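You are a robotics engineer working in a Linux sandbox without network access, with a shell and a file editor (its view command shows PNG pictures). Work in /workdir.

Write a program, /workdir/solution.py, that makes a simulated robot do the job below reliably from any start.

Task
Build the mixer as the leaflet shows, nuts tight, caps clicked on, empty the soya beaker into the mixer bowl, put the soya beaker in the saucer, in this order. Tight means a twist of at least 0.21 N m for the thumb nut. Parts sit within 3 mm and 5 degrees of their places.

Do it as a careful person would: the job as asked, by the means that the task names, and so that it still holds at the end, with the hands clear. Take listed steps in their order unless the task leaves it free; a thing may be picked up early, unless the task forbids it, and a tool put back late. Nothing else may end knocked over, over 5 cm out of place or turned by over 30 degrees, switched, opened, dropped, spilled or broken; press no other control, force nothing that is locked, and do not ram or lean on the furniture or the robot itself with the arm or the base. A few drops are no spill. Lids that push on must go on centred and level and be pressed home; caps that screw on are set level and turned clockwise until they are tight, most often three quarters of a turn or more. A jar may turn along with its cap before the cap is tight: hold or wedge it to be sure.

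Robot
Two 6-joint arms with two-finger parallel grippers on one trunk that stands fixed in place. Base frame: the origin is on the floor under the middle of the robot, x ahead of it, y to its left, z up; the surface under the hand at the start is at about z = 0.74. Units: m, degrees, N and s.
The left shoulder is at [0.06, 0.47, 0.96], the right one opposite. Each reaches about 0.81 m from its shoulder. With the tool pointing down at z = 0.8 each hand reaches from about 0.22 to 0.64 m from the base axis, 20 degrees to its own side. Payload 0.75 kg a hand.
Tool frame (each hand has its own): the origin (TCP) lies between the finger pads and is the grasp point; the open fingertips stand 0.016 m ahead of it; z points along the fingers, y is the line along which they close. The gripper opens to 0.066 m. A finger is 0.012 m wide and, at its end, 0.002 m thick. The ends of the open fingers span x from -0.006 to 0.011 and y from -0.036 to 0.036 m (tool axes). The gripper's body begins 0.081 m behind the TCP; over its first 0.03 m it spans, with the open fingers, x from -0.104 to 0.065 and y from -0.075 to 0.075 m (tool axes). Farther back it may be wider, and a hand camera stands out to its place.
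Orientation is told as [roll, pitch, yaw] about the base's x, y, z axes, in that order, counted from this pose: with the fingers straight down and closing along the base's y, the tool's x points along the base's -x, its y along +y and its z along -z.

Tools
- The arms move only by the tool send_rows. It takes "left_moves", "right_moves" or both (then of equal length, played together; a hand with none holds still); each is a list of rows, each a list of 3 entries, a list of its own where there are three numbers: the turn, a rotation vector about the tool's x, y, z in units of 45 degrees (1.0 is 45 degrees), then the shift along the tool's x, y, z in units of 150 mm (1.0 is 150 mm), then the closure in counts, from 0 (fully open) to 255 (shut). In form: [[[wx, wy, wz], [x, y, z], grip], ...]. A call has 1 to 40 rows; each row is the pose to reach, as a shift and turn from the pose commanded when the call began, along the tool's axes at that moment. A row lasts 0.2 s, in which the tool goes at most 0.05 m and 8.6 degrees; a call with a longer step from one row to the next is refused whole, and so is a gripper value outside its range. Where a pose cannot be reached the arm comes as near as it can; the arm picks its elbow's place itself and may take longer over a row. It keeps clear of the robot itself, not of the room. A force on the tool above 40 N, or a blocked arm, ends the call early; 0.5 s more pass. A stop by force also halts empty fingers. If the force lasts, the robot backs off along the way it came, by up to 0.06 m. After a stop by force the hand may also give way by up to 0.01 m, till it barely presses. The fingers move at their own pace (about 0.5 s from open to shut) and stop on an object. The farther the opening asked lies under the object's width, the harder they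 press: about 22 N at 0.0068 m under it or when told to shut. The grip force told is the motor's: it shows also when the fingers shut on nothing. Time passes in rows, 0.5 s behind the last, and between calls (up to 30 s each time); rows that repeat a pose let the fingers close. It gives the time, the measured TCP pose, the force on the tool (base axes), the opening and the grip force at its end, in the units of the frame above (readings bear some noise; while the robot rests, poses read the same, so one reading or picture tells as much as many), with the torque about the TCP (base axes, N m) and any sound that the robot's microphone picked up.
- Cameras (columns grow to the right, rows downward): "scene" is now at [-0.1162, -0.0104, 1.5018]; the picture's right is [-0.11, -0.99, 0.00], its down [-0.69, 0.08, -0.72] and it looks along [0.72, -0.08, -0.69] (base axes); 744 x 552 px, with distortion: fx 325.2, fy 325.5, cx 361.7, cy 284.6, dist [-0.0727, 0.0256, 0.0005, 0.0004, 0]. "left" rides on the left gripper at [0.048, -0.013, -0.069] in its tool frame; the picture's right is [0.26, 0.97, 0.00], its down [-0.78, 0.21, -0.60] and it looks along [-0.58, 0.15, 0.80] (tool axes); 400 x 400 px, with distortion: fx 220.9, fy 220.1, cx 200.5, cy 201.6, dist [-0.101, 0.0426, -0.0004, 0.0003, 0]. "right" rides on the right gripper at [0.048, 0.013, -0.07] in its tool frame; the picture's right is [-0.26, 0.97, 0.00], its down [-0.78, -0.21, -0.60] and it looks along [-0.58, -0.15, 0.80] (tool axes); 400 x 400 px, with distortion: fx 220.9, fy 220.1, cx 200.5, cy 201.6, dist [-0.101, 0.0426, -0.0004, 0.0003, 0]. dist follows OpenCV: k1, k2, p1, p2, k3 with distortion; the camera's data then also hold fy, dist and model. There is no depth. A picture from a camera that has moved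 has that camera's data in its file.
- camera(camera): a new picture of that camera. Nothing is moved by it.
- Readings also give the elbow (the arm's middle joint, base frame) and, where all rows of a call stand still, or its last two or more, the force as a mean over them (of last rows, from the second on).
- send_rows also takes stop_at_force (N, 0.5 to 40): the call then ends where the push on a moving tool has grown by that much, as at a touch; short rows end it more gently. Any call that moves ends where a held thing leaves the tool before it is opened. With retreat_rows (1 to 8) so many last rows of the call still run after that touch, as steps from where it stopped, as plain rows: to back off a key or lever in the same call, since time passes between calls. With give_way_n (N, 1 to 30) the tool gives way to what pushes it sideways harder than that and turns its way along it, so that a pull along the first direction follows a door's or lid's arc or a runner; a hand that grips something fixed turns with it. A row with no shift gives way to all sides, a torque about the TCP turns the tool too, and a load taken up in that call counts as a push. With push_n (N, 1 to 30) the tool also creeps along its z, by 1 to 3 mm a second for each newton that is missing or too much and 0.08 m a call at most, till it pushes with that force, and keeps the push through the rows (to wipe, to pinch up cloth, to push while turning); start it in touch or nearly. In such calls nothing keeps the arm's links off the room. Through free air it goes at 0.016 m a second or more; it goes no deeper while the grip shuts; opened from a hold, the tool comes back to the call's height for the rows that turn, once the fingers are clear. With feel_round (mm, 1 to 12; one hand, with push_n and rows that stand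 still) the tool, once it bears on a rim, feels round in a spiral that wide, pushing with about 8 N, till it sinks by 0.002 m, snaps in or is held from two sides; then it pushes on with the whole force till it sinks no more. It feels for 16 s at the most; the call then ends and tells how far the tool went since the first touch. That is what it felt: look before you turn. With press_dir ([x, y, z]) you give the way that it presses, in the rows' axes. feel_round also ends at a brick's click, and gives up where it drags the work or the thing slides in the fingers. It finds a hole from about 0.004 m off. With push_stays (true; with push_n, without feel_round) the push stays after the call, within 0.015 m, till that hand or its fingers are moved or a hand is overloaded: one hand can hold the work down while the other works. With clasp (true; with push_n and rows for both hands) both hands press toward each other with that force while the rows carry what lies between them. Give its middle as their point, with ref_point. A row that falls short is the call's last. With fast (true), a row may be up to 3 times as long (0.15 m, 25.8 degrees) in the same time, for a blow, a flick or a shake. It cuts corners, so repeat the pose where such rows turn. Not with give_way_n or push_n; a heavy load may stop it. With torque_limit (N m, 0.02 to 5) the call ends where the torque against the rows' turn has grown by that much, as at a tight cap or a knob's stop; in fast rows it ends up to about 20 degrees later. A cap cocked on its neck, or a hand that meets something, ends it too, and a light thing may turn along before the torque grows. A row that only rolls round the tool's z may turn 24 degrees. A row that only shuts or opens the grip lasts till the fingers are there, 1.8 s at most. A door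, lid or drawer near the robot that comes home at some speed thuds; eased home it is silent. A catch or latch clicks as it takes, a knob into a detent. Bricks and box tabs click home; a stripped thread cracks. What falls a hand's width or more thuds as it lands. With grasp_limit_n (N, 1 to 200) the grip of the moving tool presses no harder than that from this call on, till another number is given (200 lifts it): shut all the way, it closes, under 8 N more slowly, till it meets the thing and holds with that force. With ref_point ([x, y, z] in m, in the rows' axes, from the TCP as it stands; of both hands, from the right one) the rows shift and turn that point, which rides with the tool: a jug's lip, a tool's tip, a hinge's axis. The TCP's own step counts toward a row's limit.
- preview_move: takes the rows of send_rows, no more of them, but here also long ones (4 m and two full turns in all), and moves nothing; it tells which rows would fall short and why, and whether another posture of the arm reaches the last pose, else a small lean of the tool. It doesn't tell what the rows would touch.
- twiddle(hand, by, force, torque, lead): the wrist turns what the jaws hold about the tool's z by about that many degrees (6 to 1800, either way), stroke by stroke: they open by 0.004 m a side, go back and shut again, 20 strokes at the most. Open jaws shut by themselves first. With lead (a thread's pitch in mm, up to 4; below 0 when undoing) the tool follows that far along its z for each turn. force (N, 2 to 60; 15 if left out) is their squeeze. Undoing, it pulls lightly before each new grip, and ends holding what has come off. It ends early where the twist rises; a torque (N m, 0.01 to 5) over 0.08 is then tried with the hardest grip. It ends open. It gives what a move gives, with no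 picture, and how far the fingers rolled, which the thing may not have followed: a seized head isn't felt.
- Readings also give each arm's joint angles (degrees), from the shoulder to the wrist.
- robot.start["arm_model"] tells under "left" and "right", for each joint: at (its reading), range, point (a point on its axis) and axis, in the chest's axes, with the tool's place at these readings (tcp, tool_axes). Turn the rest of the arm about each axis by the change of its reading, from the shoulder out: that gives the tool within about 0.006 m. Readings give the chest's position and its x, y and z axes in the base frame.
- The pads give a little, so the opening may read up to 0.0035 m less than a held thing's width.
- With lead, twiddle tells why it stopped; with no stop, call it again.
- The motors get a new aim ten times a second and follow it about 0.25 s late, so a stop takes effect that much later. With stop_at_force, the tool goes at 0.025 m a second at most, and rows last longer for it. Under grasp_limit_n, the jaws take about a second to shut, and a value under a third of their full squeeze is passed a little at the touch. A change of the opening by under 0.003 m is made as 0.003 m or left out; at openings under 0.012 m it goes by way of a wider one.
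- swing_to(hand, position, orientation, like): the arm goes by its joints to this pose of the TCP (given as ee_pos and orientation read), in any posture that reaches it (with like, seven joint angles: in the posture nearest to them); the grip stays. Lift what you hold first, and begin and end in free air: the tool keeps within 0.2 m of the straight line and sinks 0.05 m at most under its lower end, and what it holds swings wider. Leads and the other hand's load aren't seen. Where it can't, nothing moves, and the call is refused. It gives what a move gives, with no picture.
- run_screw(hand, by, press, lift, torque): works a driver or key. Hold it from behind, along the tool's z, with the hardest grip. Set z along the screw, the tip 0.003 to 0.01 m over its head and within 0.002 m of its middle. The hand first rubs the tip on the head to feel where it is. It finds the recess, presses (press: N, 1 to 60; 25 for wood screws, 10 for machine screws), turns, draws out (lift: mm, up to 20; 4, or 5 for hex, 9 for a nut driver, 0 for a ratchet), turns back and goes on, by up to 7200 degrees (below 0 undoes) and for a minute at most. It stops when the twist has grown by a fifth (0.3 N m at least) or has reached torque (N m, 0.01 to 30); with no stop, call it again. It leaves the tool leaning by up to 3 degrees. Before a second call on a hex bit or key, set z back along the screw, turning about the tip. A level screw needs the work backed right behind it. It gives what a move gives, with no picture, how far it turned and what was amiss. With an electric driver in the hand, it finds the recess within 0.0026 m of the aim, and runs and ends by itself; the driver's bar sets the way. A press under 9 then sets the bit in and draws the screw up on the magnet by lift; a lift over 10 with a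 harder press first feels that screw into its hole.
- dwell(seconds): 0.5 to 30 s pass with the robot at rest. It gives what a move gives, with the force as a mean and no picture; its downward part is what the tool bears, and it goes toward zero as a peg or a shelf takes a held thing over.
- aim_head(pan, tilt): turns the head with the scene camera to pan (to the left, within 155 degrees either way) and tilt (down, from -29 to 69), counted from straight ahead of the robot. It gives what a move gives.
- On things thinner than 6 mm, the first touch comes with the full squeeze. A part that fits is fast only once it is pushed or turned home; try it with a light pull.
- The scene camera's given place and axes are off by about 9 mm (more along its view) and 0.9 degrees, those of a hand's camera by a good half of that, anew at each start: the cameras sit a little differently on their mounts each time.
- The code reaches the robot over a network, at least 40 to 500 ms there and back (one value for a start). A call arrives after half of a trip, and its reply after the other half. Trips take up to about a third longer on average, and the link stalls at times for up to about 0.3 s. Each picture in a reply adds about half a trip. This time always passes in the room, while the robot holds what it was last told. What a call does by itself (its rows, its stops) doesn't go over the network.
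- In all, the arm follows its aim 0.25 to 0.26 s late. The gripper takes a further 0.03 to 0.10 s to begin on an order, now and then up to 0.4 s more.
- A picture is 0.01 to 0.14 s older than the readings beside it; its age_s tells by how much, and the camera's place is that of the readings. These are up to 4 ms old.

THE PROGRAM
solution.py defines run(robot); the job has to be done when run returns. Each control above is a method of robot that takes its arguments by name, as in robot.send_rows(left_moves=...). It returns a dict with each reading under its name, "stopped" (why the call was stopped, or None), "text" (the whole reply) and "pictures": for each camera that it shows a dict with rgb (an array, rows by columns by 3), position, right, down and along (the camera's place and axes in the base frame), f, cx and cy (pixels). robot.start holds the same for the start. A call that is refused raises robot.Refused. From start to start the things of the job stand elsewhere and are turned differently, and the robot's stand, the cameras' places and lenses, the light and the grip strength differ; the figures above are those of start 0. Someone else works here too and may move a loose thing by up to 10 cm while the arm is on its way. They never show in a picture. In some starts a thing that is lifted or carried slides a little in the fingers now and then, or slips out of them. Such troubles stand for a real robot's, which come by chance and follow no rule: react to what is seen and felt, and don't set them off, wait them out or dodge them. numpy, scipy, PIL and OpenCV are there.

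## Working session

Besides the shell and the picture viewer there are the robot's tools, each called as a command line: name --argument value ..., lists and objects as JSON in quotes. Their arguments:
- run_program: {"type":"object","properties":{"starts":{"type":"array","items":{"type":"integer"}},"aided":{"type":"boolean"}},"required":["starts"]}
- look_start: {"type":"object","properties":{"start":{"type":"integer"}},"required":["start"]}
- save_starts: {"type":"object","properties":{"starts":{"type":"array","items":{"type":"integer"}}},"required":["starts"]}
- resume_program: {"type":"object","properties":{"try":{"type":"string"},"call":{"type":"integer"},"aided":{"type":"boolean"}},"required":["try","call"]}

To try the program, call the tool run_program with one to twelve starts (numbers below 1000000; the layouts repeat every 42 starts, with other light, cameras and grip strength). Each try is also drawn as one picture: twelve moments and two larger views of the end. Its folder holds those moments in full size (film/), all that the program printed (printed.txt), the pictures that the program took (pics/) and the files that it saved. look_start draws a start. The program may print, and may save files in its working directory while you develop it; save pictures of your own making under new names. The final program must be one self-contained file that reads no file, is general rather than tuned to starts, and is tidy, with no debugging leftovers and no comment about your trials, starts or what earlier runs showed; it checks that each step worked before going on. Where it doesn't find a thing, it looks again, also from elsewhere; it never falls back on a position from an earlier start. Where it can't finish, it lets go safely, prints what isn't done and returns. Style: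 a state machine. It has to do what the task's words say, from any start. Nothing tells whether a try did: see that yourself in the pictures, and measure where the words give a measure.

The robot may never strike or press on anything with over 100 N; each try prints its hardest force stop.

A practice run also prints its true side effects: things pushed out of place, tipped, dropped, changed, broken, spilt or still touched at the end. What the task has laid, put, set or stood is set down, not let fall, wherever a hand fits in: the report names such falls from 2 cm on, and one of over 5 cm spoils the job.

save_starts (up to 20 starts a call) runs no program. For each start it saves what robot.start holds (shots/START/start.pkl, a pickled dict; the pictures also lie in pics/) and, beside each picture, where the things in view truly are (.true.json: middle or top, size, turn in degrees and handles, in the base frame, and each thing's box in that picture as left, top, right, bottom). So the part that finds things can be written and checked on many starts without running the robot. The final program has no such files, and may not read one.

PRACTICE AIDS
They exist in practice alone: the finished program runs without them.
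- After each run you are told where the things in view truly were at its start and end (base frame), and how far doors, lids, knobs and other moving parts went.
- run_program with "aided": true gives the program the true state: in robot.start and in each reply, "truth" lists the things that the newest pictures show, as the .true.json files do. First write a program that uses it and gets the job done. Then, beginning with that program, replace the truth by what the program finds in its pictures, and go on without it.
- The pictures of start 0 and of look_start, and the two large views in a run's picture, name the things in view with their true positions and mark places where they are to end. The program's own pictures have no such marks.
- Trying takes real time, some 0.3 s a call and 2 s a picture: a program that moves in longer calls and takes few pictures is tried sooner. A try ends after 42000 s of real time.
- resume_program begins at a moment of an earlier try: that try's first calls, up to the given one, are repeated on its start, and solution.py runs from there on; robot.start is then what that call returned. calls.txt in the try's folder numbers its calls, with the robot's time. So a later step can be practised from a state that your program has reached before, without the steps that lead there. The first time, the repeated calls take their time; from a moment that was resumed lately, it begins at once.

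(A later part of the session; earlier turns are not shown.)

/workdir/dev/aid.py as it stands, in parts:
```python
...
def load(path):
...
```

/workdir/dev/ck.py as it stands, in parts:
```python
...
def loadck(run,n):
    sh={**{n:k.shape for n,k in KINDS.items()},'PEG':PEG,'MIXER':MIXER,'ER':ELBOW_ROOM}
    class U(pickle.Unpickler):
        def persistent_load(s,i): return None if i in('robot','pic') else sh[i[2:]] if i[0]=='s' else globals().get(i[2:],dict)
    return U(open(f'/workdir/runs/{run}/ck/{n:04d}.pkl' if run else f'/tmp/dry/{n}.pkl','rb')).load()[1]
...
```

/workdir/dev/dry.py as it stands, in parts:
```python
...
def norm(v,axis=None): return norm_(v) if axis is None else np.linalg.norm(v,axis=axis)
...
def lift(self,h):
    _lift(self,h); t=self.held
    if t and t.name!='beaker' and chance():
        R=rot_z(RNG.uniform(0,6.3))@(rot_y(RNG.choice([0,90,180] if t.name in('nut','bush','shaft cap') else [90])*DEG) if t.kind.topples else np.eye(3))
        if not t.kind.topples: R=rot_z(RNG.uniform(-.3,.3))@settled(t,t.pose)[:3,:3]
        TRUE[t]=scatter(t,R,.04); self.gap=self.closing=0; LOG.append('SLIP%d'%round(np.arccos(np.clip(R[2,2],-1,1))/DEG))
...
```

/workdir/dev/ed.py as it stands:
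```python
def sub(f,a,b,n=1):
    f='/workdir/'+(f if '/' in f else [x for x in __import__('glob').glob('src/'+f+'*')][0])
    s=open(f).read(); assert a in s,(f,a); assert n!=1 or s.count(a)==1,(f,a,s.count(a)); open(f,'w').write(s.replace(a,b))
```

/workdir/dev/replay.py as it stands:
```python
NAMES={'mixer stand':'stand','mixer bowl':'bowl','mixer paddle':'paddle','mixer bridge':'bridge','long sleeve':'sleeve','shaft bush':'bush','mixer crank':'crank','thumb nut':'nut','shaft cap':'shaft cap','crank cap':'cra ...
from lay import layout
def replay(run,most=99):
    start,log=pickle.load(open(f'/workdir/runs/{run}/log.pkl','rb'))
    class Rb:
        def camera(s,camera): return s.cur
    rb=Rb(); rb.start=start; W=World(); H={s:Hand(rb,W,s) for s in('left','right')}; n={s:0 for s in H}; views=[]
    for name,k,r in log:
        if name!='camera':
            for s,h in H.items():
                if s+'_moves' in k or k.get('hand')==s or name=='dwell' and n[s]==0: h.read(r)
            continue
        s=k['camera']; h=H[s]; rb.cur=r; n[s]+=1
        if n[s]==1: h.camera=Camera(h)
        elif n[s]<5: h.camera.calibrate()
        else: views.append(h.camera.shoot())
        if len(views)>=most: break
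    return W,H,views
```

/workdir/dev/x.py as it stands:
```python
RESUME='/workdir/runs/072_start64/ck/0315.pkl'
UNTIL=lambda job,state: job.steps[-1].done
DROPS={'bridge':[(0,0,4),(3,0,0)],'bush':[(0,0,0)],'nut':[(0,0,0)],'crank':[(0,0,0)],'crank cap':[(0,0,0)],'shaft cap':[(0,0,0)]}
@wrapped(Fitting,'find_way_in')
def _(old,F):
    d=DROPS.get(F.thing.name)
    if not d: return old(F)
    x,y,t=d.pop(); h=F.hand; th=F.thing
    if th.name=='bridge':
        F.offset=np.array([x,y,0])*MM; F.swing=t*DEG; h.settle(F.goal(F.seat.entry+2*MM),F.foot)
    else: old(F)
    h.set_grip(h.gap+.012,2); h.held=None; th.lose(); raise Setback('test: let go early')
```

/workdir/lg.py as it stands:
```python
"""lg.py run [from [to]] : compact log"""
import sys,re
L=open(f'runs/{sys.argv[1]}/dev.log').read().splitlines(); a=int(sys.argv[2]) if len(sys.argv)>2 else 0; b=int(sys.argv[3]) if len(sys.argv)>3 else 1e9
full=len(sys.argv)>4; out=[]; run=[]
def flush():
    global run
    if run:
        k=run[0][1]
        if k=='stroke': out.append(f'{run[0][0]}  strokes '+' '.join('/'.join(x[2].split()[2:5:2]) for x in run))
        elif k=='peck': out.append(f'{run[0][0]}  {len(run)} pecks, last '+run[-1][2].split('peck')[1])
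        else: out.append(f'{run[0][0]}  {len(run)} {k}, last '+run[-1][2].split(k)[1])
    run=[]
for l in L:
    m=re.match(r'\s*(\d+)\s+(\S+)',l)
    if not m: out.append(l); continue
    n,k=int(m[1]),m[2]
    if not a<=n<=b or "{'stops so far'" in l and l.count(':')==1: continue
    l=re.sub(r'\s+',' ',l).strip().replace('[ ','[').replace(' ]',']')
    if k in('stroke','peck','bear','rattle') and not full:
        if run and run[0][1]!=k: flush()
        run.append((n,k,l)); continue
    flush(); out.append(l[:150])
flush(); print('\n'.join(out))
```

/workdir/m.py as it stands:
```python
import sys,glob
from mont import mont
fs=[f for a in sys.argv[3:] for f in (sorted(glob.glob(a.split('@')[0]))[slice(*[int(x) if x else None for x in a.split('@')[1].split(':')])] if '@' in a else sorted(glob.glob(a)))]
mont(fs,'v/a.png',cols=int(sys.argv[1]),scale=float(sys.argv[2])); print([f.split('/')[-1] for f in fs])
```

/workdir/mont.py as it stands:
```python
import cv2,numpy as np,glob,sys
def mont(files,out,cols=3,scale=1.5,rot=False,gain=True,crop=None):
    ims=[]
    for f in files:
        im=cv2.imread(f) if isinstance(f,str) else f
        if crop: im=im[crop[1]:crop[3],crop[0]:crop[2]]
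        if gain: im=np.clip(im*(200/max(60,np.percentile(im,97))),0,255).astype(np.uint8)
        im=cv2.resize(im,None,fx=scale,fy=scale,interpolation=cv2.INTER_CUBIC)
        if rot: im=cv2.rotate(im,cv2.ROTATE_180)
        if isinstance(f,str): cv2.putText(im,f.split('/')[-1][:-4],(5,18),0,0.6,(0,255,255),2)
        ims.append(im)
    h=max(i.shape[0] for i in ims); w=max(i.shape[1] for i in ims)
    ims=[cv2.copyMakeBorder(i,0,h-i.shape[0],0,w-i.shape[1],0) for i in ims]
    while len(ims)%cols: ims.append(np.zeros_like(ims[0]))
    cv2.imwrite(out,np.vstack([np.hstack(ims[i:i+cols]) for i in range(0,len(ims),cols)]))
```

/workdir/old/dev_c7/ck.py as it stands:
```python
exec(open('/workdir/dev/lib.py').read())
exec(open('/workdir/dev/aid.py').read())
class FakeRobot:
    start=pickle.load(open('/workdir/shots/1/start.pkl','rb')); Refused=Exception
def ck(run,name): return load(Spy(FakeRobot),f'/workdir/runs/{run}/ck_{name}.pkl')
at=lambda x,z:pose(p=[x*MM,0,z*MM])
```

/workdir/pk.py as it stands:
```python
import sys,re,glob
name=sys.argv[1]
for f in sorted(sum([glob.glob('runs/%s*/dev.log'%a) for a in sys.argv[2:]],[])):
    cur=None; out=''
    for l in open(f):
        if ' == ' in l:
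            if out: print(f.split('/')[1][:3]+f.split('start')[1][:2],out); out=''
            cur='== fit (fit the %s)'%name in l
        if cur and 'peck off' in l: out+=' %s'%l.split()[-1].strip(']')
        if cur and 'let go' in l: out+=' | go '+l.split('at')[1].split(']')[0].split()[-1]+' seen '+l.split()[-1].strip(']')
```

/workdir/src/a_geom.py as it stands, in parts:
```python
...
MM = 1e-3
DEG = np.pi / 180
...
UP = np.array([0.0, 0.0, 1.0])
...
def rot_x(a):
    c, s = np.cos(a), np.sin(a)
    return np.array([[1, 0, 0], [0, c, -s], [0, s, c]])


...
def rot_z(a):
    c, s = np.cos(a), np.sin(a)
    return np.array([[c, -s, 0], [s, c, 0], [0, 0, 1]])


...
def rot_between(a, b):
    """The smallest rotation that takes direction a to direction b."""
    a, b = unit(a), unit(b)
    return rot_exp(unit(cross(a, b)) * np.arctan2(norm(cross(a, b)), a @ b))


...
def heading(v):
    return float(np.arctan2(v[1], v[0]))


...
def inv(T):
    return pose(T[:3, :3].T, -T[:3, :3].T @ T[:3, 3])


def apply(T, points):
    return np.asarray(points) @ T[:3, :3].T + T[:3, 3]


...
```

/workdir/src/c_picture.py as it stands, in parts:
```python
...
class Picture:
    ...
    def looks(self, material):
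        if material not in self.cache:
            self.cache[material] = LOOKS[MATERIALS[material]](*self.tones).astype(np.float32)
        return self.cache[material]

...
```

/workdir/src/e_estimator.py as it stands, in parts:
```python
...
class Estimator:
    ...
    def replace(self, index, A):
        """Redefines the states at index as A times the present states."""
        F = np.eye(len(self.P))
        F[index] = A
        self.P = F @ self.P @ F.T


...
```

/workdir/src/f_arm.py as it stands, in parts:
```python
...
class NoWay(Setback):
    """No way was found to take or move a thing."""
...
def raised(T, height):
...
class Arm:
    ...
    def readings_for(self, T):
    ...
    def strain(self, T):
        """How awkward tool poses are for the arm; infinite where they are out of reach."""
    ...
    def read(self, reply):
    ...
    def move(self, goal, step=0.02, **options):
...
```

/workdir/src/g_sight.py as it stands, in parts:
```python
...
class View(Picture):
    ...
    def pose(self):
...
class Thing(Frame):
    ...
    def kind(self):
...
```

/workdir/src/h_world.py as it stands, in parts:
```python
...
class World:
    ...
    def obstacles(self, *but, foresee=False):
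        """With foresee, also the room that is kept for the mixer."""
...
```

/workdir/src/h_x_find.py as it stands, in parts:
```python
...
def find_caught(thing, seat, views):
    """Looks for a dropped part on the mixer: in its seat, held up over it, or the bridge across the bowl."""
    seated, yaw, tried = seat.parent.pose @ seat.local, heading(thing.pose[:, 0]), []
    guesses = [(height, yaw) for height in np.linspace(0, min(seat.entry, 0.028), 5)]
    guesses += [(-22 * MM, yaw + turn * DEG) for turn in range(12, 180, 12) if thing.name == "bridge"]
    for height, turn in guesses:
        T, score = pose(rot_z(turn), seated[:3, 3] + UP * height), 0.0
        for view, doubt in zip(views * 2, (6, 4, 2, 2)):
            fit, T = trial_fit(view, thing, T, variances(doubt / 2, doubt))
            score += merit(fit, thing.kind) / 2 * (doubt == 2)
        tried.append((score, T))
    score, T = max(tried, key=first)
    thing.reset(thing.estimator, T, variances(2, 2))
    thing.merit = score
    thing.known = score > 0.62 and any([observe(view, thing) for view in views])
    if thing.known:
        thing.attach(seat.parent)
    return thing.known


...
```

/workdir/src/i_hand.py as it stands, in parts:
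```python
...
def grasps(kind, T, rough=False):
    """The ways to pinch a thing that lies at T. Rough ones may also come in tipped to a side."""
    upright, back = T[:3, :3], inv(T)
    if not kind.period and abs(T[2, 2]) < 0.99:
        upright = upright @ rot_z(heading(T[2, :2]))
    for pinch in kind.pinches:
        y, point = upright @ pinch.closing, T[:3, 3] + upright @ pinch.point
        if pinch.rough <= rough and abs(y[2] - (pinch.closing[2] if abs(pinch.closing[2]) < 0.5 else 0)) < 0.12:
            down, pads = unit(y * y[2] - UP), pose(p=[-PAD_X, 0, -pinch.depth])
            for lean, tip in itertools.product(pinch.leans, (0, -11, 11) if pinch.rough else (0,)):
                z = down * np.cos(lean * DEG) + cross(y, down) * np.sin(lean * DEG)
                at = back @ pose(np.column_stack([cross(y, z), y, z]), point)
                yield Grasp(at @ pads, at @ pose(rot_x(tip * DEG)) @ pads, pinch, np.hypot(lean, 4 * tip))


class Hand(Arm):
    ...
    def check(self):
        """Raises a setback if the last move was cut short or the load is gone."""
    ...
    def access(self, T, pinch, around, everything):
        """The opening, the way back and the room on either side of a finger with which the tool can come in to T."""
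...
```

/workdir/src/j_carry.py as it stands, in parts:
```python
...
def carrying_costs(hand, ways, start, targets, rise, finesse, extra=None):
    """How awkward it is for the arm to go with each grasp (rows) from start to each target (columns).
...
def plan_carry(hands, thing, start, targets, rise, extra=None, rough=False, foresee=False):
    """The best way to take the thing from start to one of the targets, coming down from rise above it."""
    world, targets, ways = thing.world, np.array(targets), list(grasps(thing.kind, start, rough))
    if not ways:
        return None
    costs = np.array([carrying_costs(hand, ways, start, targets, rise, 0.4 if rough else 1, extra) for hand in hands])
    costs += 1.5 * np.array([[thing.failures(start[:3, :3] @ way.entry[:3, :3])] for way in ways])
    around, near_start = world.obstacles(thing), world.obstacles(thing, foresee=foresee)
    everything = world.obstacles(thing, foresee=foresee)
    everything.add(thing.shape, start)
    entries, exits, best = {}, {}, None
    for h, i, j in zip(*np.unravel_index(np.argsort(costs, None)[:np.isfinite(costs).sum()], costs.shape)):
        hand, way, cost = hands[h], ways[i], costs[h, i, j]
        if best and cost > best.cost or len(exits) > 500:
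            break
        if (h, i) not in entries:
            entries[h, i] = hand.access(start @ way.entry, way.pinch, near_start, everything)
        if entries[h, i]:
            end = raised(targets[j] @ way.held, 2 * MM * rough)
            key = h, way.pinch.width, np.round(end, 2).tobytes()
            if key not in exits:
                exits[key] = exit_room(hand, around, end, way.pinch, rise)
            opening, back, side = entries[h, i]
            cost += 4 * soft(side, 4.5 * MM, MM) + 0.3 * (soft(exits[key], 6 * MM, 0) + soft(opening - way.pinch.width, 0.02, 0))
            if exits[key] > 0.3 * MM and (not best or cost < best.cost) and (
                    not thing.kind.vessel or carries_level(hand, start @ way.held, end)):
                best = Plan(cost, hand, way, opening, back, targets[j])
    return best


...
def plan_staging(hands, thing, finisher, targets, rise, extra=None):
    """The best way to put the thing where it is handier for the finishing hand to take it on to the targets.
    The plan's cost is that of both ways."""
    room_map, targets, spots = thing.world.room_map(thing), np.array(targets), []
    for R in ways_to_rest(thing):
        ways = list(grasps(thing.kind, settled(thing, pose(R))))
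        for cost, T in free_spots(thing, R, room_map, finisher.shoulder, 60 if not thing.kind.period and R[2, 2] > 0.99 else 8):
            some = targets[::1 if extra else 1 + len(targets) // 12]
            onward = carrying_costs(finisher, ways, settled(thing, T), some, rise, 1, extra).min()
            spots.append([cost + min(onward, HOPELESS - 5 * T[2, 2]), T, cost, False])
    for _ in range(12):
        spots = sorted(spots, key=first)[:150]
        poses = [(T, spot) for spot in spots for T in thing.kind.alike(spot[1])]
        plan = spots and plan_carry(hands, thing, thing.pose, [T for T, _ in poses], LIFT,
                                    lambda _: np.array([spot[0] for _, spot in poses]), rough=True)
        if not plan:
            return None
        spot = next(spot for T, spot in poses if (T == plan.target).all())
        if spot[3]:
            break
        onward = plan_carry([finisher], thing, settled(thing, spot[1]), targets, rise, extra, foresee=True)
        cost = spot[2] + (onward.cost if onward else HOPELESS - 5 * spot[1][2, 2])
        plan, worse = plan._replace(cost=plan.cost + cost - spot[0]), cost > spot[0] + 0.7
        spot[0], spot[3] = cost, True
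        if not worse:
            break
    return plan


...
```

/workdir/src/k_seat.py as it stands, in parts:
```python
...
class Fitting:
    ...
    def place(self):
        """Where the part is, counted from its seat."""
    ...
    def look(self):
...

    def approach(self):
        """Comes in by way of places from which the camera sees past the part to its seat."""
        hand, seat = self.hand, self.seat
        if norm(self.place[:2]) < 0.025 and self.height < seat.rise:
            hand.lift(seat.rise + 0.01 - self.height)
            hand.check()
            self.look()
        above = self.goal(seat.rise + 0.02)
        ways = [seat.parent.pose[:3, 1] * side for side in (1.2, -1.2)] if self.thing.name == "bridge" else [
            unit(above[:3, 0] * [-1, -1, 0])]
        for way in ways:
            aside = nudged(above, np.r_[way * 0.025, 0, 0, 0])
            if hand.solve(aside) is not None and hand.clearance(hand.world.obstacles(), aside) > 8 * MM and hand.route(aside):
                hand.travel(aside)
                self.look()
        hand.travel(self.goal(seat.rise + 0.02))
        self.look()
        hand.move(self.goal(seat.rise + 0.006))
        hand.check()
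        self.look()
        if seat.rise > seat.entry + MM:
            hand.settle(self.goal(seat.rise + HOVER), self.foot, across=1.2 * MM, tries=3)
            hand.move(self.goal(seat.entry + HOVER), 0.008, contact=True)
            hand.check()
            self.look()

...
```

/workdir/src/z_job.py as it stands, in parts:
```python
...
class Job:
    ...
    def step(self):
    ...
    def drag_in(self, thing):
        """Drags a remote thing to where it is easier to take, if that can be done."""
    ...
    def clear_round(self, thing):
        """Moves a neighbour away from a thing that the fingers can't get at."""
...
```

View /workdir/v/a.png

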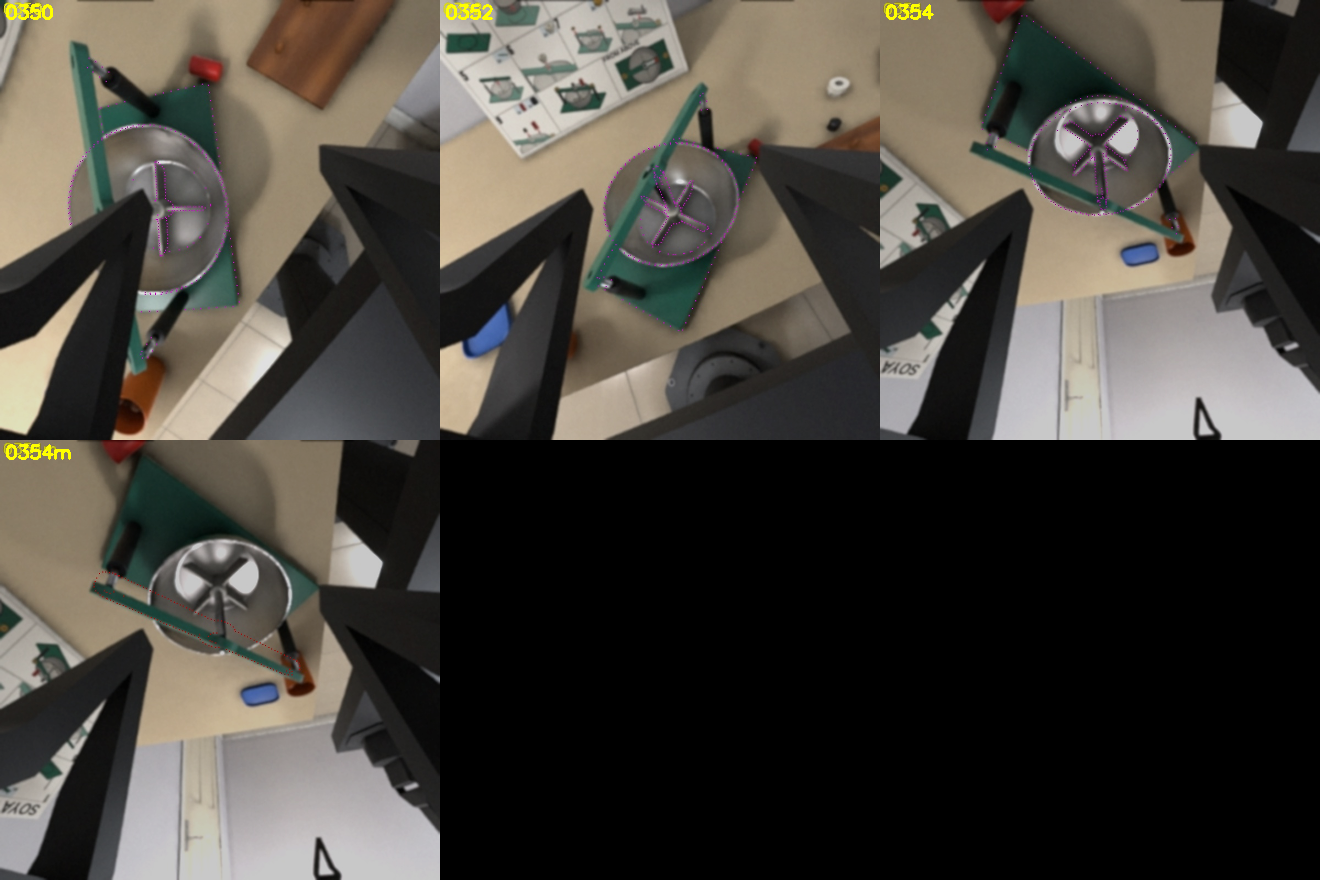

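```bash
cd /workdir && python - <<'E'
exec(open('/workdir/dev/lib.py').read())
for r,a,b in (('073_start64',335,355),('072_start64',335,370)):
    L=pickle.load(open(f'runs/{r}/looks.pkl','rb'))
    for l in L:
        if a<=l['n']<=b:
            print(r,l['n'],[(t['name'][6:],t['centre'],t['tilt'],t['yaw']) for t in l['truth'] or [] if t['name'] in('mixer bridge','mixer paddle','mixer stand')], '%.1f'%(l['gap']*1e3))
E
python lg.py 072_start64 315 362 full | grep -v None
```

```text
073_start64 337 [('stand', [0.404, -0.101, 0.808], 0, -50.0), ('paddle', [0.404, -0.1, 0.825], 0, 125.0), ('bridge', [0.404, -0.098, 0.884], 1, -50.0)] 41.2
073_start64 346 [('stand', [0.404, -0.101, 0.808], 0, -50.0), ('paddle', [0.406, -0.097, 0.825], 3, 125.0), ('bridge', [0.41, -0.096, 0.878], 45, -50.0)] 66.1
073_start64 348 [('stand', [0.404, -0.101, 0.808], 0, -50.0), ('paddle', [0.406, -0.097, 0.825], 3, 125.0), ('bridge', [0.41, -0.096, 0.878], 45, -50.0)] 66.1
073_start64 350 [('stand', [0.404, -0.101, 0.808], 0, -50.0), ('paddle', [0.406, -0.097, 0.825], 3, 125.0), ('bridge', [0.41, -0.096, 0.878], 45, -50.0)] 66.1
073_start64 352 [('stand', [0.404, -0.101, 0.808], 0, -50.0), ('paddle', [0.406, -0.097, 0.825], 3, 125.0), ('bridge', [0.41, -0.096, 0.878], 45, -50.0)] 66.1
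073_start64 354 [('stand', [0.404, -0.101, 0.808], 0, -50.0), ('paddle', [0.406, -0.097, 0.825], 3, 125.0), ('bridge', [0.41, -0.096, 0.878], 45, -50.0)] 66.1
072_start64 337 [('stand', [0.404, -0.101, 0.808], 0, -50.0), ('paddle', [0.404, -0.1, 0.825], 0, 125.0), ('bridge', [0.405, -0.098, 0.886], 1, -50.0)] 41.2
072_start64 343 [('stand', [0.404, -0.101, 0.808], 0, -50.0), ('paddle', [0.404, -0.1, 0.825], 0, 125.0), ('bridge', [0.406, -0.098, 0.883], 2, -50.0)] 41.2
072_start64 354 [('stand', [0.404, -0.101, 0.808], 0, -50.0), ('paddle', [0.404, -0.1, 0.825], 0, 125.0), ('bridge', [0.407, -0.099, 0.886], 2, -50.0)] 41.2
072_start64 365 [('stand', [0.404, -0.101, 0.808], 0, -50.0), ('paddle', [0.405, -0.099, 0.825], 0, 122.0), ('bridge', [0.408, -0.097, 0.878], 31, -48.0)] 66.1
072_start64 367 [('stand', [0.404, -0.101, 0.808], 0, -50.0), ('paddle', [0.405, -0.099, 0.825], 0, 122.0), ('bridge', [0.408, -0.097, 0.878], 31, -48.0)] 66.1
072_start64 369 [('stand', [0.404, -0.101, 0.808], 0, -50.0), ('paddle', [0.405, -0.099, 0.825], 0, 122.0), ('bridge', [0.408, -0.097, 0.878], 31, -48.0)] 66.1
315 == fetch (fit the bridge) t 733
315 pick bridge right cost 0.1 lean 0 w 42 [427.9 -637. 745.] -> [412.7 -102.7 849.3]
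324 gap 41.2 in hand [0.3 0.3 0.2] turn [0.7 -0.1 0.2]
324 == fit (fit the bridge) t 750
341 peck off [0. 0.] rim 28.0 yaw -0.1 at [0.1 -0.3 27.9]
348 peck off [0. 0.] rim 28.1 yaw 0.0 at [-1.1 -0.3 27.9]
352 peck off [1.4 0.] rim 28.0 yaw 0.0 at [-1.2 -0.9 27.8]
358 !! row 3 (right hand): the held thing left the tool; the commanded pose is now the
359 SETBACK the bridge slipped out of the fingers fit/find_way_in/peck/check
359 == recover (fit the bridge) t 818
362 == seek (fit the bridge) t 822
```

```bash
cd /workdir && python tr.py 072_start64 305 356 bridge bowl paddle | cut -c1-250 | sed 's/ yaw[-0-9]*//g; s/ y[-0-9]* / /g'; python m.py 4 0.42 runs/072_start64/look/03[23][0-9].jpg@-5:-1; python pk.py bridge 07
```

```text
311 | bridge [16.2 -533.4 -64.7] tilt[-0.0 -0.0] T[17.0 -532.0 -63.0] t0 | bowl [0.5 0.2 -20.9] tilt[-0.2 0.7] T[1.0 1.0 -18.0] t0 | paddle [0.6 -0.9 13.3] tilt[0.1 0.6] T[0.0 1.0 17.0] t0 BBSS
314 | bridge [15.3 -534.3 -64.8] tilt[-0.0 0.0] T[17.0 -532.0 -63.0] t0 | bowl [0.4 0.2 -20.7] tilt[-0.1 0.6] T[1.0 1.0 -18.0] t0 | paddle [0.0 -0.8 14.3] tilt[0.2 0.4] T[0.0 1.0 17.0] t0 SSP
315 | bridge [15.2 -534.3 -64.9] tilt[-0.0 0.0] T[17.0 -532.0 -63.0] t0 | bowl [-0.1 0.3 -20.8] tilt[-0.1 0.6] T[1.0 1.0 -18.0] t0 | paddle [-0.6 -0.7 14.3] tilt[0.2 0.4] T[0.0 1.0 17.0] t0 PCBSS
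318 | bridge [15.3 -534.4 -64.9] tilt[0.0 0.0] T[17.0 -532.0 -63.0] t0 | bowl [-0.1 0.3 -20.8] tilt[-0.1 0.6] T[1.0 1.0 -18.0] t0 | paddle [-0.6 -0.7 14.3] tilt[0.2 0.4] T[0.0 1.0 17.0] t0 NCB
320 | bridge [15.3 -534.4 -64.9] tilt[0.0 0.0] T[17.0 -532.0 -63.0] t0 | bowl [-0.1 0.3 -20.8] tilt[-0.1 0.6] T[1.0 1.0 -18.0] t0 | paddle [-0.6 -0.7 14.3] tilt[0.2 0.4] T[0.0 1.0 17.0] t0 NCB
324 | bridge* [13.6 -533.3 -31.4] tilt[0.2 0.6] T[16.0 -531.0 -30.0] t0 | bowl [-0.1 0.3 -20.8] tilt[-0.1 0.6] T[1.0 1.0 -18.0] t0 | paddle [-0.6 -0.7 14.3] tilt[0.2 0.4] T[0.0 1.0 17.0] t0 NB
326 | bridge* [-23.0 -20.2 104.6] tilt[0.5 0.3] T[-23.0 -19.0 106.0] t1 | bowl [-0.1 0.7 -20.7] tilt[-0.2 0.6] T[1.0 1.0 -18.0] t0 | paddle [-0.4 -0.1 14.7] tilt[0.2 0.5] T[0.0 1.0 17.0] t0 PBBSB
328 | bridge* [22.8 20.2 103.2] tilt[0.3 -0.1] T[23.0 22.0 105.0] t1 | bowl [0.0 0.9 -20.8] tilt[-0.2 0.6] T[1.0 1.0 -18.0] t0 | paddle [-0.3 -0.2 14.0] tilt[0.2 -0.1] T[0.0 1.0 17.0] t0 PBSBSB
330 | bridge* [2.2 0.4 104.3] tilt[0.3 0.1] T[2.0 1.0 106.0] t1 | bowl [0.0 0.9 -20.7] tilt[-0.2 0.5] T[1.0 1.0 -18.0] t0 | paddle [-0.3 -0.1 14.1] tilt[0.2 -0.2] T[0.0 1.0 17.0] t0 PBBB
332 | bridge* [1.9 1.9 97.0] tilt[-0.2 -0.3] T[2.0 3.0 98.0] t1 | bowl [0.0 0.9 -20.7] tilt[-0.2 0.5] T[1.0 1.0 -18.0] t0 | paddle [-0.3 -0.0 14.1] tilt[0.2 -0.2] T[0.0 1.0 17.0] t0 PBBB
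337 | bridge* [1.1 1.9 76.3] tilt[-0.1 0.1] T[1.0 3.0 78.0] t1 | bowl [0.0 1.0 -20.6] tilt[-0.2 0.5] T[1.0 1.0 -18.0] t0 | paddle [-0.4 0.1 14.2] tilt[0.2 -0.2] T[0.0 1.0 17.0] t0 PBBB
343 | bridge* [1.4 1.7 73.5] tilt[0.8 0.2] T[2.0 3.0 75.0] t2 | bowl [-0.0 1.0 -20.6] tilt[-0.2 0.4] T[1.0 1.0 -18.0] t0 | paddle [-0.3 0.1 14.4] tilt[0.1 -0.2] T[0.0 1.0 17.0] t0 PBBB
354 | bridge* [2.9 1.3 76.1] tilt[0.8 0.1] T[3.0 2.0 78.0] t2 | bowl [-0.0 1.0 -20.6] tilt[-0.2 0.4] T[1.0 1.0 -18.0] t0 | paddle [-0.3 0.1 14.4] tilt[0.1 -0.2] T[0.0 1.0 17.0] t0 PBBB
['0326.jpg', '0328.jpg', '0330.jpg', '0332.jpg']
07047   | go 0. seen 0.1
07058  28.8 28.2 27.9 28.4 28.3 28.1 28.2  | go 0.1 seen 0.5
07068  27.7 15.6 | go -0.2 seen 0.2
07073  27.9  15.7 | go 0.1 seen -0.2
07213  27.3 15.3 | go 1.9 seen 
07261  28.2 28.3 28.1 28.4 28.2 28.4  14.9 | go 0.2 seen 0.1
07263  28.1 28.2 13.5 | go -0.6 seen 
07264  27.9 27.9 27.8Traceback (most recent call last):
  File "/workdir/pk.py", line 10, in <module>
    if cur and 'let go' in l: out+=' | go '+l.split('at')[1].split(']')[0].split()[-1]+' seen '+l.split()[-1].strip(']')
                                            ~~~~~~~~~~~~~^^^
IndexError: list index out of range
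```

View /workdir/v/a.png

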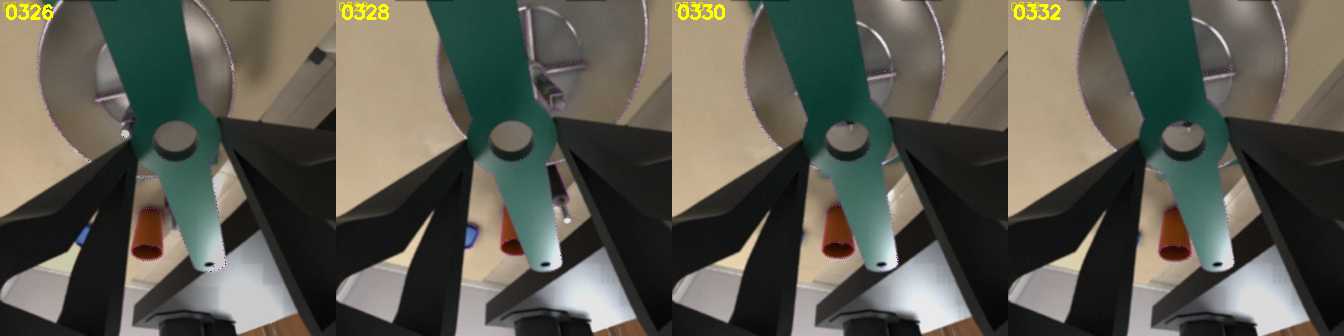

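```bash
cd /workdir && python - <<'E' && python dev/build.py dev/aid.py dev/x.py && sed -i 's/test: let go early/test: dropped/' dev/x.py && python dev/build.py dev/aid.py dev/x.py
exec(open('dev/ed.py').read())
sub('h_x_find','''    """Looks for a dropped part on the mixer: in its seat, held up over it, or the bridge across the bowl."""
    seated, yaw, tried = seat.parent.pose @ seat.local, heading(thing.pose[:, 0]), []
    guesses = [(height, yaw) for height in np.linspace(0, min(seat.entry, 0.028), 5)]
    guesses += [(-22 * MM, yaw + turn * DEG) for turn in range(12, 180, 12) if thing.name == "bridge"]
    for height, turn in guesses:
        T, score = pose(rot_z(turn), seated[:3, 3] + UP * height), 0.0
''','''    """Looks for a dropped part on the mixer: in its seat or held up over it. The bridge may also
    hang on the shaft, rolled off the posts' tops or fallen across the bowl."""
    seated, tried = pose(rot_z(heading(thing.pose[:, 0])), apply(seat.parent.pose, seat.local[:3, 3])), []
    guesses = [pose(p=UP * height) for height in np.linspace(0, min(seat.entry, 0.028), 5)]
    if thing.name == "bridge":
        guesses += [pose(rot_x(roll * DEG), np.array([0, -0.1 * roll, 25]) * MM) for roll in (-45, -30, -15, 15, 30, 45)]
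        guesses += [pose(rot_z(turn * DEG), UP * -22 * MM) for turn in range(12, 180, 12)]
    for guess in guesses:
        T, score = seated @ guess, 0.0
''')
sub('i_hand','''        if pinch.rough <= rough and abs(y[2] - (pinch.closing[2] if abs(pinch.closing[2]) < 0.5 else 0)) < 0.12:
''','''        level = abs(y[2] - (pinch.closing[2] if abs(pinch.closing[2]) < 0.5 else 0)) < 0.12
        if pinch.rough <= rough and (level or kind.period):
''')
E
```

```text
(no output)
```

resume_program --try "072_start64" --call 315 --aided true

```text
start 64: the program ran to its end; ended at 1638 s after 416 calls; force stops 0; side effects: none; picture: runs/074_start64/film.png
truly, at the start (base frame, m): mixer stand middle [0.535, -0.078, 0.808], turned -107.0 degrees; mixer bowl middle [0.574, 0.249, 0.776], turned 28.0 degrees; mixer paddle middle [0.569, -0.326, 0.807], turned 83.0 degrees; mixer bridge middle [0.339, -0.094, 0.745], turned -90.0 degrees; long sleeve middle [0.388, -0.335, 0.795], turned -90.0 degrees; long sleeve middle [0.388, -0.395, 0.795], turned -90.0 degrees; shaft bush middle [0.498, -0.454, 0.75], turned -60.0 degrees; mixer crank middle [0.5, -0.557, 0.757], turned -34.0 degrees; thumb nut middle [0.395, -0.562, 0.747], turned -149.0 degrees; thumb nut middle [0.276, -0.549, 0.747], turned 134.0 degrees; shaft cap middle [0.436, -0.402, 0.748], turned -155.0 degrees; crank cap middle [0.451, -0.274, 0.751], turned -166.0 degrees; soya beaker middle [0.303, 0.137, 0.783], turned 111.0 degrees; saucer top [0.387, 0.268, 0.744], turned 94.0 degrees; peg board middle [0.36, -0.41, 0.753], turned -90.0 degrees; saucer middle [0.387, 0.268, 0.746], turned 94.0 degrees
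truly, at the end (base frame, m): mixer stand middle [0.404, -0.101, 0.808], turned -50.0 degrees; mixer bowl middle [0.405, -0.1, 0.79], turned -13.0 degrees; mixer paddle middle [0.41, -0.094, 0.828], turned 126.0 degrees; mixer bridge middle [0.413, -0.092, 0.861], turned -46.0 degrees; long sleeve middle [0.484, -0.197, 0.802], turned -85.0 degrees; long sleeve middle [0.323, -0.005, 0.801], turned -30.0 degrees; shaft bush middle [0.498, -0.454, 0.75], turned -60.0 degrees; mixer crank middle [0.5, -0.557, 0.757], turned -34.0 degrees; thumb nut middle [0.395, -0.562, 0.747], turned -149.0 degrees; thumb nut middle [0.276, -0.549, 0.747], turned 134.0 degrees; shaft cap middle [0.436, -0.402, 0.748], turned -155.0 degrees; crank cap middle [0.477, -0.332, 0.751], turned -180.0 degrees; soya beaker middle [0.322, 0.146, 0.783], turned 117.0 degrees; saucer top [0.387, 0.268, 0.744], turned 94.0 degrees; peg board middle [0.359, -0.41, 0.753], turned -90.0 degrees; saucer middle [0.387, 0.268, 0.746], turned 94.0 degrees
Not done: fit the bridge, fit the bush, fit the nut, fit the nut, fit the crank, fit the crank cap, fit the shaft cap, empty the beaker, put the beaker in the saucer
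Stopped.
```

```bash
cd /workdir && python lg.py 074_start64 335 | grep -v "None 0.00\|== recover\|== seek\|== check\|make_out\|gap \|== fit"
```

```text
340 SETBACK test: dropped fit
350 find bridge False 0.30 [415.9 -102.3 885.8]
354 find_caught bridge True 0.76 [1.9 -9. 8.1]
357 SETBACK the bridge is not home check_seat
360 == fetch (fit the bridge) t 834
360 pick beaker left cost 0.3 lean 0 w 54 [308.9 139.5 782.7] -> [332. 144. 740.]
381 == fetch (fit the bridge) t 876
381 pick crank cap right cost 2.1 lean 15 w 38 [458.8 -276. 750.6] -> [488. -317. 750.6]
402 == fetch (fit the bridge) t 920
402 pick beaker left cost 0.3 lean 0 w 54 [333.2 137.7 782.6] -> [332. 144. 740.]
416 look paddle:False 0.40
422 look paddle:False 0.37
422 == fetch (fit the bridge) t 962
422 pick beaker left cost 0.3 lean 0 w 54 [331.2 145.5 782.5] -> [332. 144. 740.]
440 == fetch (fit the bridge) t 992
446 pick crank cap right cost 1.6 lean 0 w 21 [487.5 -336.8 750.5] -> [488. -317. 750.6]
465 == fetch (fit the bridge) t 1052
465 pick beaker left cost 0.3 lean 0 w 54 [333.6 144.1 782.5] -> [332. 144. 740.]
484 == fetch (fit the bridge) t 1090
490 pick crank cap right cost 1.6 lean 0 w 21 [486.4 -337. 750.5] -> [488. -317. 750.6]
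510 == fetch (fit the bridge) t 1149
510 pick beaker left cost 0.3 lean 0 w 54 [331.5 143.4 782.6] -> [332. 144. 740.]
523 look paddle:False 0.38
530 == fetch (fit the bridge) t 1188
536 pick crank cap right cost 1.5 lean 0 w 21 [488.4 -335.7 750.6] -> [488. -317. 750.6]
554 == fetch (fit the bridge) t 1244
554 pick beaker left cost 0.3 lean 0 w 54 [333.7 141.2 782.6] -> [332. 144. 740.]
567 look paddle:False 0.38
574 == fetch (fit the bridge) t 1285
580 pick crank cap right cost 1.6 lean 0 w 21 [488.2 -335.5 750.6] -> [488. -317. 750.6]
599 == fetch (fit the bridge) t 1345
599 pick beaker left cost 0.3 lean 0 w 54 [333.3 143.2 782.5] -> [332. 144. 740.]
621 == fetch (fit the bridge) t 1387
627 pick crank cap right cost 1.5 lean 0 w 21 [487.6 -334.8 750.4] -> [488. -317. 750.6]
645 == fetch (fit the bridge) t 1443
645 pick beaker left cost 0.3 lean 0 w 54 [331.2 142.5 782.6] -> [332. 144. 740.]
663 == fetch (fit the bridge) t 1479
669 pick crank cap right cost 1.5 lean 0 w 21 [487. -337. 750.5] -> [488. -317. 750.6]
689 == fetch (fit the bridge) t 1538
694 pick crank cap right cost 1.6 lean 0 w 21 [489. -335.8 750.3] -> [488. -317. 750.6]
716 == fetch (fit the bridge) t 1594
716 SETBACK there is no handier place for the beaker fetch/clear_round/stage_any/stage
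719 == fetch (fit the bridge) t 1602
719 SETBACK there is no handier place for the beaker fetch/clear_round/stage_any/stage
722 == fetch (fit the bridge) t 1608
727 SETBACK there is no handier place for the crank cap fetch/clear_round/stage_any/stage
730 == fetch (fit the bridge) t 1629
730 SETBACK there is no handier place for the beaker fetch/clear_round/stage_any/stage
730 == give_up (fit the bridge) t 1629
731 stand [412.3 -102.1 130.2] t 1638 setbacks 7 mem 219
```

```bash
cd /workdir && python tr.py 074_start64 346 358 bridge paddle | cut -c1-250; python m.py 3 0.55 runs/074_start64/look/035[2-7]*.jpg@0:3; cat dev/ck.py
```

```text
346 | paddle [-0.2 0.2 14.5] tilt[0.2 -0.0] yaw125 T[6.0 7.0 20.0] t6 y126 SPB
348 | paddle [0.3 -0.4 15.2] tilt[-0.2 -0.6] yaw126 T[6.0 7.0 20.0] t6 y126 SPB
350 | paddle [0.1 -0.0 15.3] tilt[-0.2 -0.6] yaw126 T[6.0 7.0 20.0] t6 y126 SBP
352 | paddle [0.3 -0.3 15.4] tilt[-0.2 -0.7] yaw126 T[6.0 7.0 20.0] t6 y126 SPB
354 | paddle [0.6 -0.3 15.3] tilt[-0.0 -0.7] yaw127 T[6.0 7.0 20.0] t6 y126 SPB
356 | bridge [8.3 9.0 51.0] tilt[31.3 22.6] yaw134 T[9.0 9.0 53.0] t42 y-46 | paddle [0.7 -0.3 15.3] tilt[-0.1 -0.7] yaw127 T[6.0 7.0 20.0] t6 y126 BSP
357 | bridge [8.3 8.9 51.2] tilt[31.2 22.5] yaw134 T[9.0 9.0 53.0] t42 y-46 | paddle [0.7 -0.3 15.2] tilt[-0.1 -0.6] yaw127 T[6.0 7.0 20.0] t6 y126 PBSSB
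['0352.jpg', '0354.jpg', '0354m.jpg']
exec(open('/workdir/dev/lib.py').read())
def loadck(run,n):
    sh={**{n:k.shape for n,k in KINDS.items()},'PEG':PEG,'MIXER':MIXER,'ER':ELBOW_ROOM}
    class U(pickle.Unpickler):
        def persistent_load(s,i): return None if i in('robot','pic') else sh[i[2:]] if i[0]=='s' else globals().get(i[2:],dict)
    return U(open(f'/workdir/runs/{run}/ck/{n:04d}.pkl' if run else f'/tmp/dry/{n}.pkl','rb')).load()[1]
import json,glob
def views_of(run,job,n0,n1):
    """Views of the looks with n0<=n<=n1, for the job of a checkpoint."""
    L=pickle.load(open(f'/workdir/runs/{run}/looks.pkl','rb')); keys={l['key']:l for l in L if n0<=l['n']<=n1}; out=[]
    files=sorted(glob.glob(f'/workdir/runs/{run}/pics/*.png'),key=lambda f:int(f.split('/')[-1].split('_')[0]))
    for f in files:
        rgb=cv2.imread(f)[:,:,::-1].copy(); l=keys.pop(int(blur(rgb.astype(np.float32),0.6).astype(np.int64).sum()),None)
        if l:
            d=json.load(open(f[:-3]+'json')); d['rgb']=rgb; h=job.left if l['side']=='left' else job.right
            h.gap=l['gap']; h.q=None; v=View(h.camera,d); v.balance(l['tc']); v.n=l['n']; out.append(v)
        if not keys: break
    return out
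```

View /workdir/v/a.png

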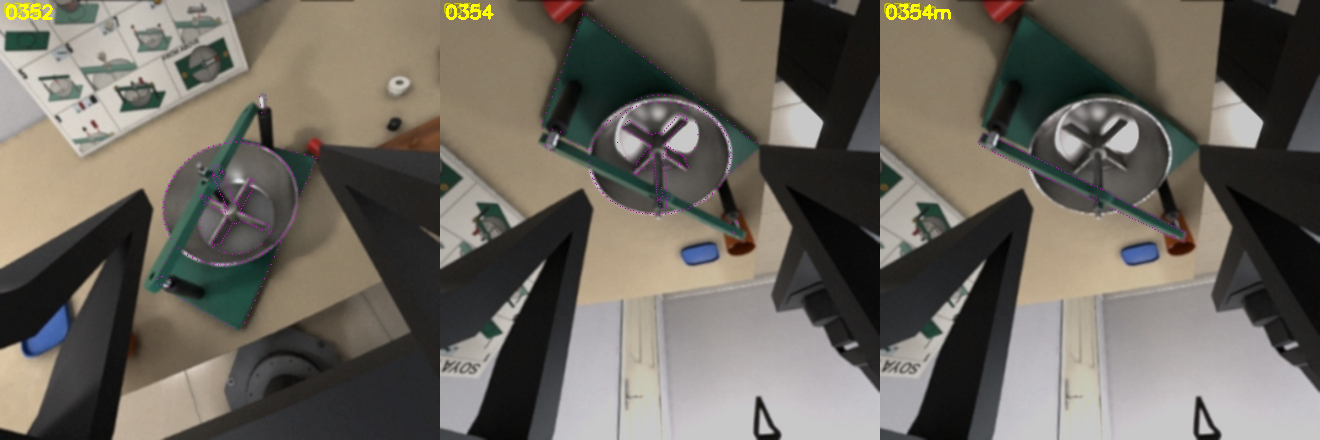

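```bash
cd /workdir && cat > t57.py <<'E'
exec(open('/workdir/dev/ck.py').read())
job=loadck('074_start64',360); b=job.world['bridge']; h=job.right; step=job.step
targets=np.array(job.targets(step)); w=job.world
for hand in job.hands:
  ways=list(grasps(b.kind,b.pose,True)); C=carrying_costs(hand,ways,b.pose,targets,step.seat.rise+.02,1)
  around=w.obstacles(b); ev=w.obstacles()
  for way,c in zip(ways,C):
    T=b.pose@way.entry
    if np.isfinite(hand.strain(T)): print(hand.side,way.pinch.closing.round(2),way.pinch.width,way.lean,'%.1f'%hand.strain(T),c.round(1),(hand.readings_for(T)/DEG).round(),hand.access(T,way.pinch,around,ev))
T=b.pose@ways[0].entry; print((h.readings_for(T)/DEG).round(),(h.LOWEST/DEG).round(),(h.HIGHEST/DEG).round())
E
python t57.py | head -30; sed -n '/def strain/,/^    def [a-z_]*(/p' src/f_arm.py | head -20
```

```text
left [-0. -1.  0.] 0.042 24.0 0.0 [2.3 inf] [-49.  52.  55. -42.  50.   7.] None
left [-0.26  0.97  0.  ] 0.042 12.0 1.1 [1.6 inf] [-51.  52.  52. -28.  52. 162.] None
left [-0.26  0.97  0.  ] 0.042 24.0 1.4 [1.8 inf] [-55.  45.  67. -24.  32. 160.] None
left [ 0.26 -0.97  0.  ] 0.042 12.0 0.0 [2.2 inf] [-51.  53.  50. -27.  53. -19.] None
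left [ 0.26 -0.97  0.  ] 0.042 24.0 0.4 [4.2 inf] [-54.  46.  66. -24.  33. -21.] None
left [-0.47  0.88  0.  ] 0.042 0.0 1.3 [inf inf] [-52.  60.  34. -19.  68. 142.] None
left [-0.47  0.88  0.  ] 0.042 12.0 0.3 [0.8 inf] [-56.  50.  54. -10.  48. 136.] None
left [-0.47  0.88  0.  ] 0.042 24.0 0.3 [1.1 inf] [-59.  46.  64.   8.  34. 119.] None
left [ 0.47 -0.88  0.  ] 0.042 0.0 1.4 [inf inf] [-52.  62.  29. -19.  70. -39.] None
left [ 0.47 -0.88  0.  ] 0.042 12.0 0.0 [ 3. inf] [-55.  51.  52. -10.  49. -43.] None
left [ 0.47 -0.88  0.  ] 0.042 24.0 0.3 [5.4 inf] [-59.  46.  63.   7.  35. -60.] None
left [0. 1. 0.] 0.0116 30.0 1.2 [inf inf] [ -49.   48.   67.  -50.   39. -163.] (np.float64(0.0196), 0.04, np.float64(0.004))
left [0. 1. 0.] 0.0116 53.25410782277739 0.5 [inf inf] [ -46.   51.   68.  -70.   45. -143.] (np.float64(0.0196), 0.04, np.float64(0.004))
left [-0. -1.  0.] 0.0116 15.0 0.8 [inf inf] [-47.  62.  37. -37.  67.   1.] (np.float64(0.0196), 0.04, np.float64(0.004))
left [-0. -1.  0.] 0.0116 46.486557196677836 1.6 [inf inf] [-50.  64.  29. -23.  71. -10.] (np.float64(0.0196), 0.04, np.float64(0.004))
left [-0. -1.  0.] 0.0116 46.486557196677836 0.7 [inf inf] [-44.  63.  40. -51.  67.  12.] (np.float64(0.0196), 0.04, np.float64(0.004))
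left [-0. -1.  0.] 0.0116 30.0 0.1 [ 4. inf] [-49.  49.  65. -49.  40.  16.] (np.float64(0.0196), 0.04, np.float64(0.004))
left [-0. -1.  0.] 0.0116 53.25410782277739 0.1 [4.1 inf] [-52.  49.  61. -25.  40.  -7.] (np.float64(0.0196), 0.04, np.float64(0.004))
left [-0. -1.  0.] 0.0116 53.25410782277739 0.0 [4.5 inf] [-46.  52.  66. -68.  45.  35.] (np.float64(0.0196), 0.04, np.float64(0.004))
left [0. 1. 0.] 0.0116 53.25410782277739 0.6 [3.3 inf] [ -48.   49.   67.  -67.   43. -148.] None
left [-0. -1.  0.] 0.0116 15.0 1.1 [inf inf] [-49.  62.  32. -36.  68.  -4.] None
left [-0. -1.  0.] 0.0116 46.486557196677836 0.8 [inf inf] [-46.  63.  37. -50.  67.   8.] None
left [-0. -1.  0.] 0.0116 30.0 0.1 [3.9 inf] [-51.  48.  63. -45.  40.  10.] None
left [-0. -1.  0.] 0.0116 53.25410782277739 0.0 [ 4. inf] [-54.  48.  57. -21.  43. -13.] None
left [-0. -1.  0.] 0.0116 53.25410782277739 0.0 [4.5 inf] [-48.  50.  65. -66.  44.  30.] None
right [-0.47  0.88  0.  ] 0.042 12.0 1.1 [1.3 1.9] [  57.   60.   33.  -27.  110. -127.] None
right [-0.47  0.88  0.  ] 0.042 24.0 0.1 [ 1. inf] [  60.   52.   52.  -35.   96. -120.] None
right [ 0.47 -0.88  0.  ] 0.042 12.0 1.5 [inf inf] [ 56.  62.  29. -27. 111.  52.] None
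right [ 0.47 -0.88  0.  ] 0.042 24.0 0.0 [5.3 inf] [ 60.  53.  50. -35.  97.  59.] None
[ 48.  73.  12.  -4. 138. -98.] [-120.  -95.   14. -150.   18. -168.] [120.  68. 165. 150. 120. 168.]
    def strain(self, T):
        """How awkward tool poses are for the arm; infinite where they are out of reach."""
        q = self.readings_for(T)
        beyond = np.maximum(0, np.maximum(self.EASY[0] - q, q - self.EASY[1])) / self.EASY[2]
        reached = ((q > self.LOWEST + 2.5 * DEG) & (q < self.HIGHEST - 2.5 * DEG)).all(-1)
        return np.where(reached, (beyond ** 2).sum(-1), np.inf)

    # Readings

    def note(self, T):
```

```bash
cd /workdir && python - <<'E' && python dev/build.py dev/aid.py dev/x.py
exec(open('dev/ed.py').read())
sub('j_carry','''    around, near_start = world.obstacles(thing), world.obstacles(thing, foresee=foresee)
    everything = world.obstacles(thing, foresee=foresee)
''','''    apart = [thing] if thing.loose else [thing, world["paddle"]]  # its shaft leans with what hangs on it
    around, near_start = world.obstacles(thing), world.obstacles(*apart, foresee=foresee)
    everything = world.obstacles(*apart, foresee=foresee)
''')
sub('z_job','''        if not plan:
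            if not self.drag_in(thing):
                self.clear_round(thing)''','''        if not plan:
            if not thing.loose:
                raise NoWay("the %s can't be taken off the mixer" % thing.name)
            if not self.drag_in(thing):
                self.clear_round(thing)''')
sub('k_seat','''        if norm(self.place[:2]) < 0.025 and self.height < seat.rise:
            hand.lift(seat.rise + 0.01 - self.height)
            hand.check()
            self.look()
''','''        if norm(self.place[:2]) < 0.025 and self.height < seat.rise:
            self.lift_off()
''')
sub('k_seat','''    def approach(self):''','''    def lift_off(self):
        """Takes a part that is caught beside its seat straight up, levelling it on the way."""
        T = self.thing.pose
        level = pose(rot_between(T[:3, 2], UP) @ T[:3, :3], T[:3, 3] - UP * self.height)
        for height in (self.height + 8 * MM, self.seat.rise + 0.01):
            self.hand.move(raised(level, height) @ inv(self.thing.local), 0.008, contact=True)
            self.hand.check()
        self.look()

    def approach(self):''')
open('dev/x.py','w').write(open('dev/x.py').read()) if 0 else None
s=open('dev/x.py').read().replace("072_start64/ck/0315","074_start64/ck/0360").replace("[(0,0,4),(3,0,0)]","[(0,0,6)]"); open('dev/x.py','w').write(s)
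E
cat > t57.py <<'E'
exec(open('/workdir/dev/ck.py').read())
job=loadck('074_start64',360); b=job.world['bridge']; step=job.step
p=plan_carry(job.hands,b,b.pose,job.targets(step),step.seat.rise+.02); print(p and (p.cost,p.hand.side,p.grasp.lean,p.grasp.pinch.closing,p.opening,p.back))
E
python t57.py; sed -n '1,3p;43,47p' runs/074_start64/calls.txt
```

```text
(np.float64(1.7573784076597798), 'left', np.float64(12.0), array([-0.259,  0.966,  0.   ]), np.float64(0.062), 0.04)
1 1.8 s swing_to
2 3.5 s dwell
3 3.6 s camera
43 108.5 s send_rows
44 110.6 s send_rows
45 110.8 s camera
46 113.3 s send_rows
47 115.2 s send_rows
```

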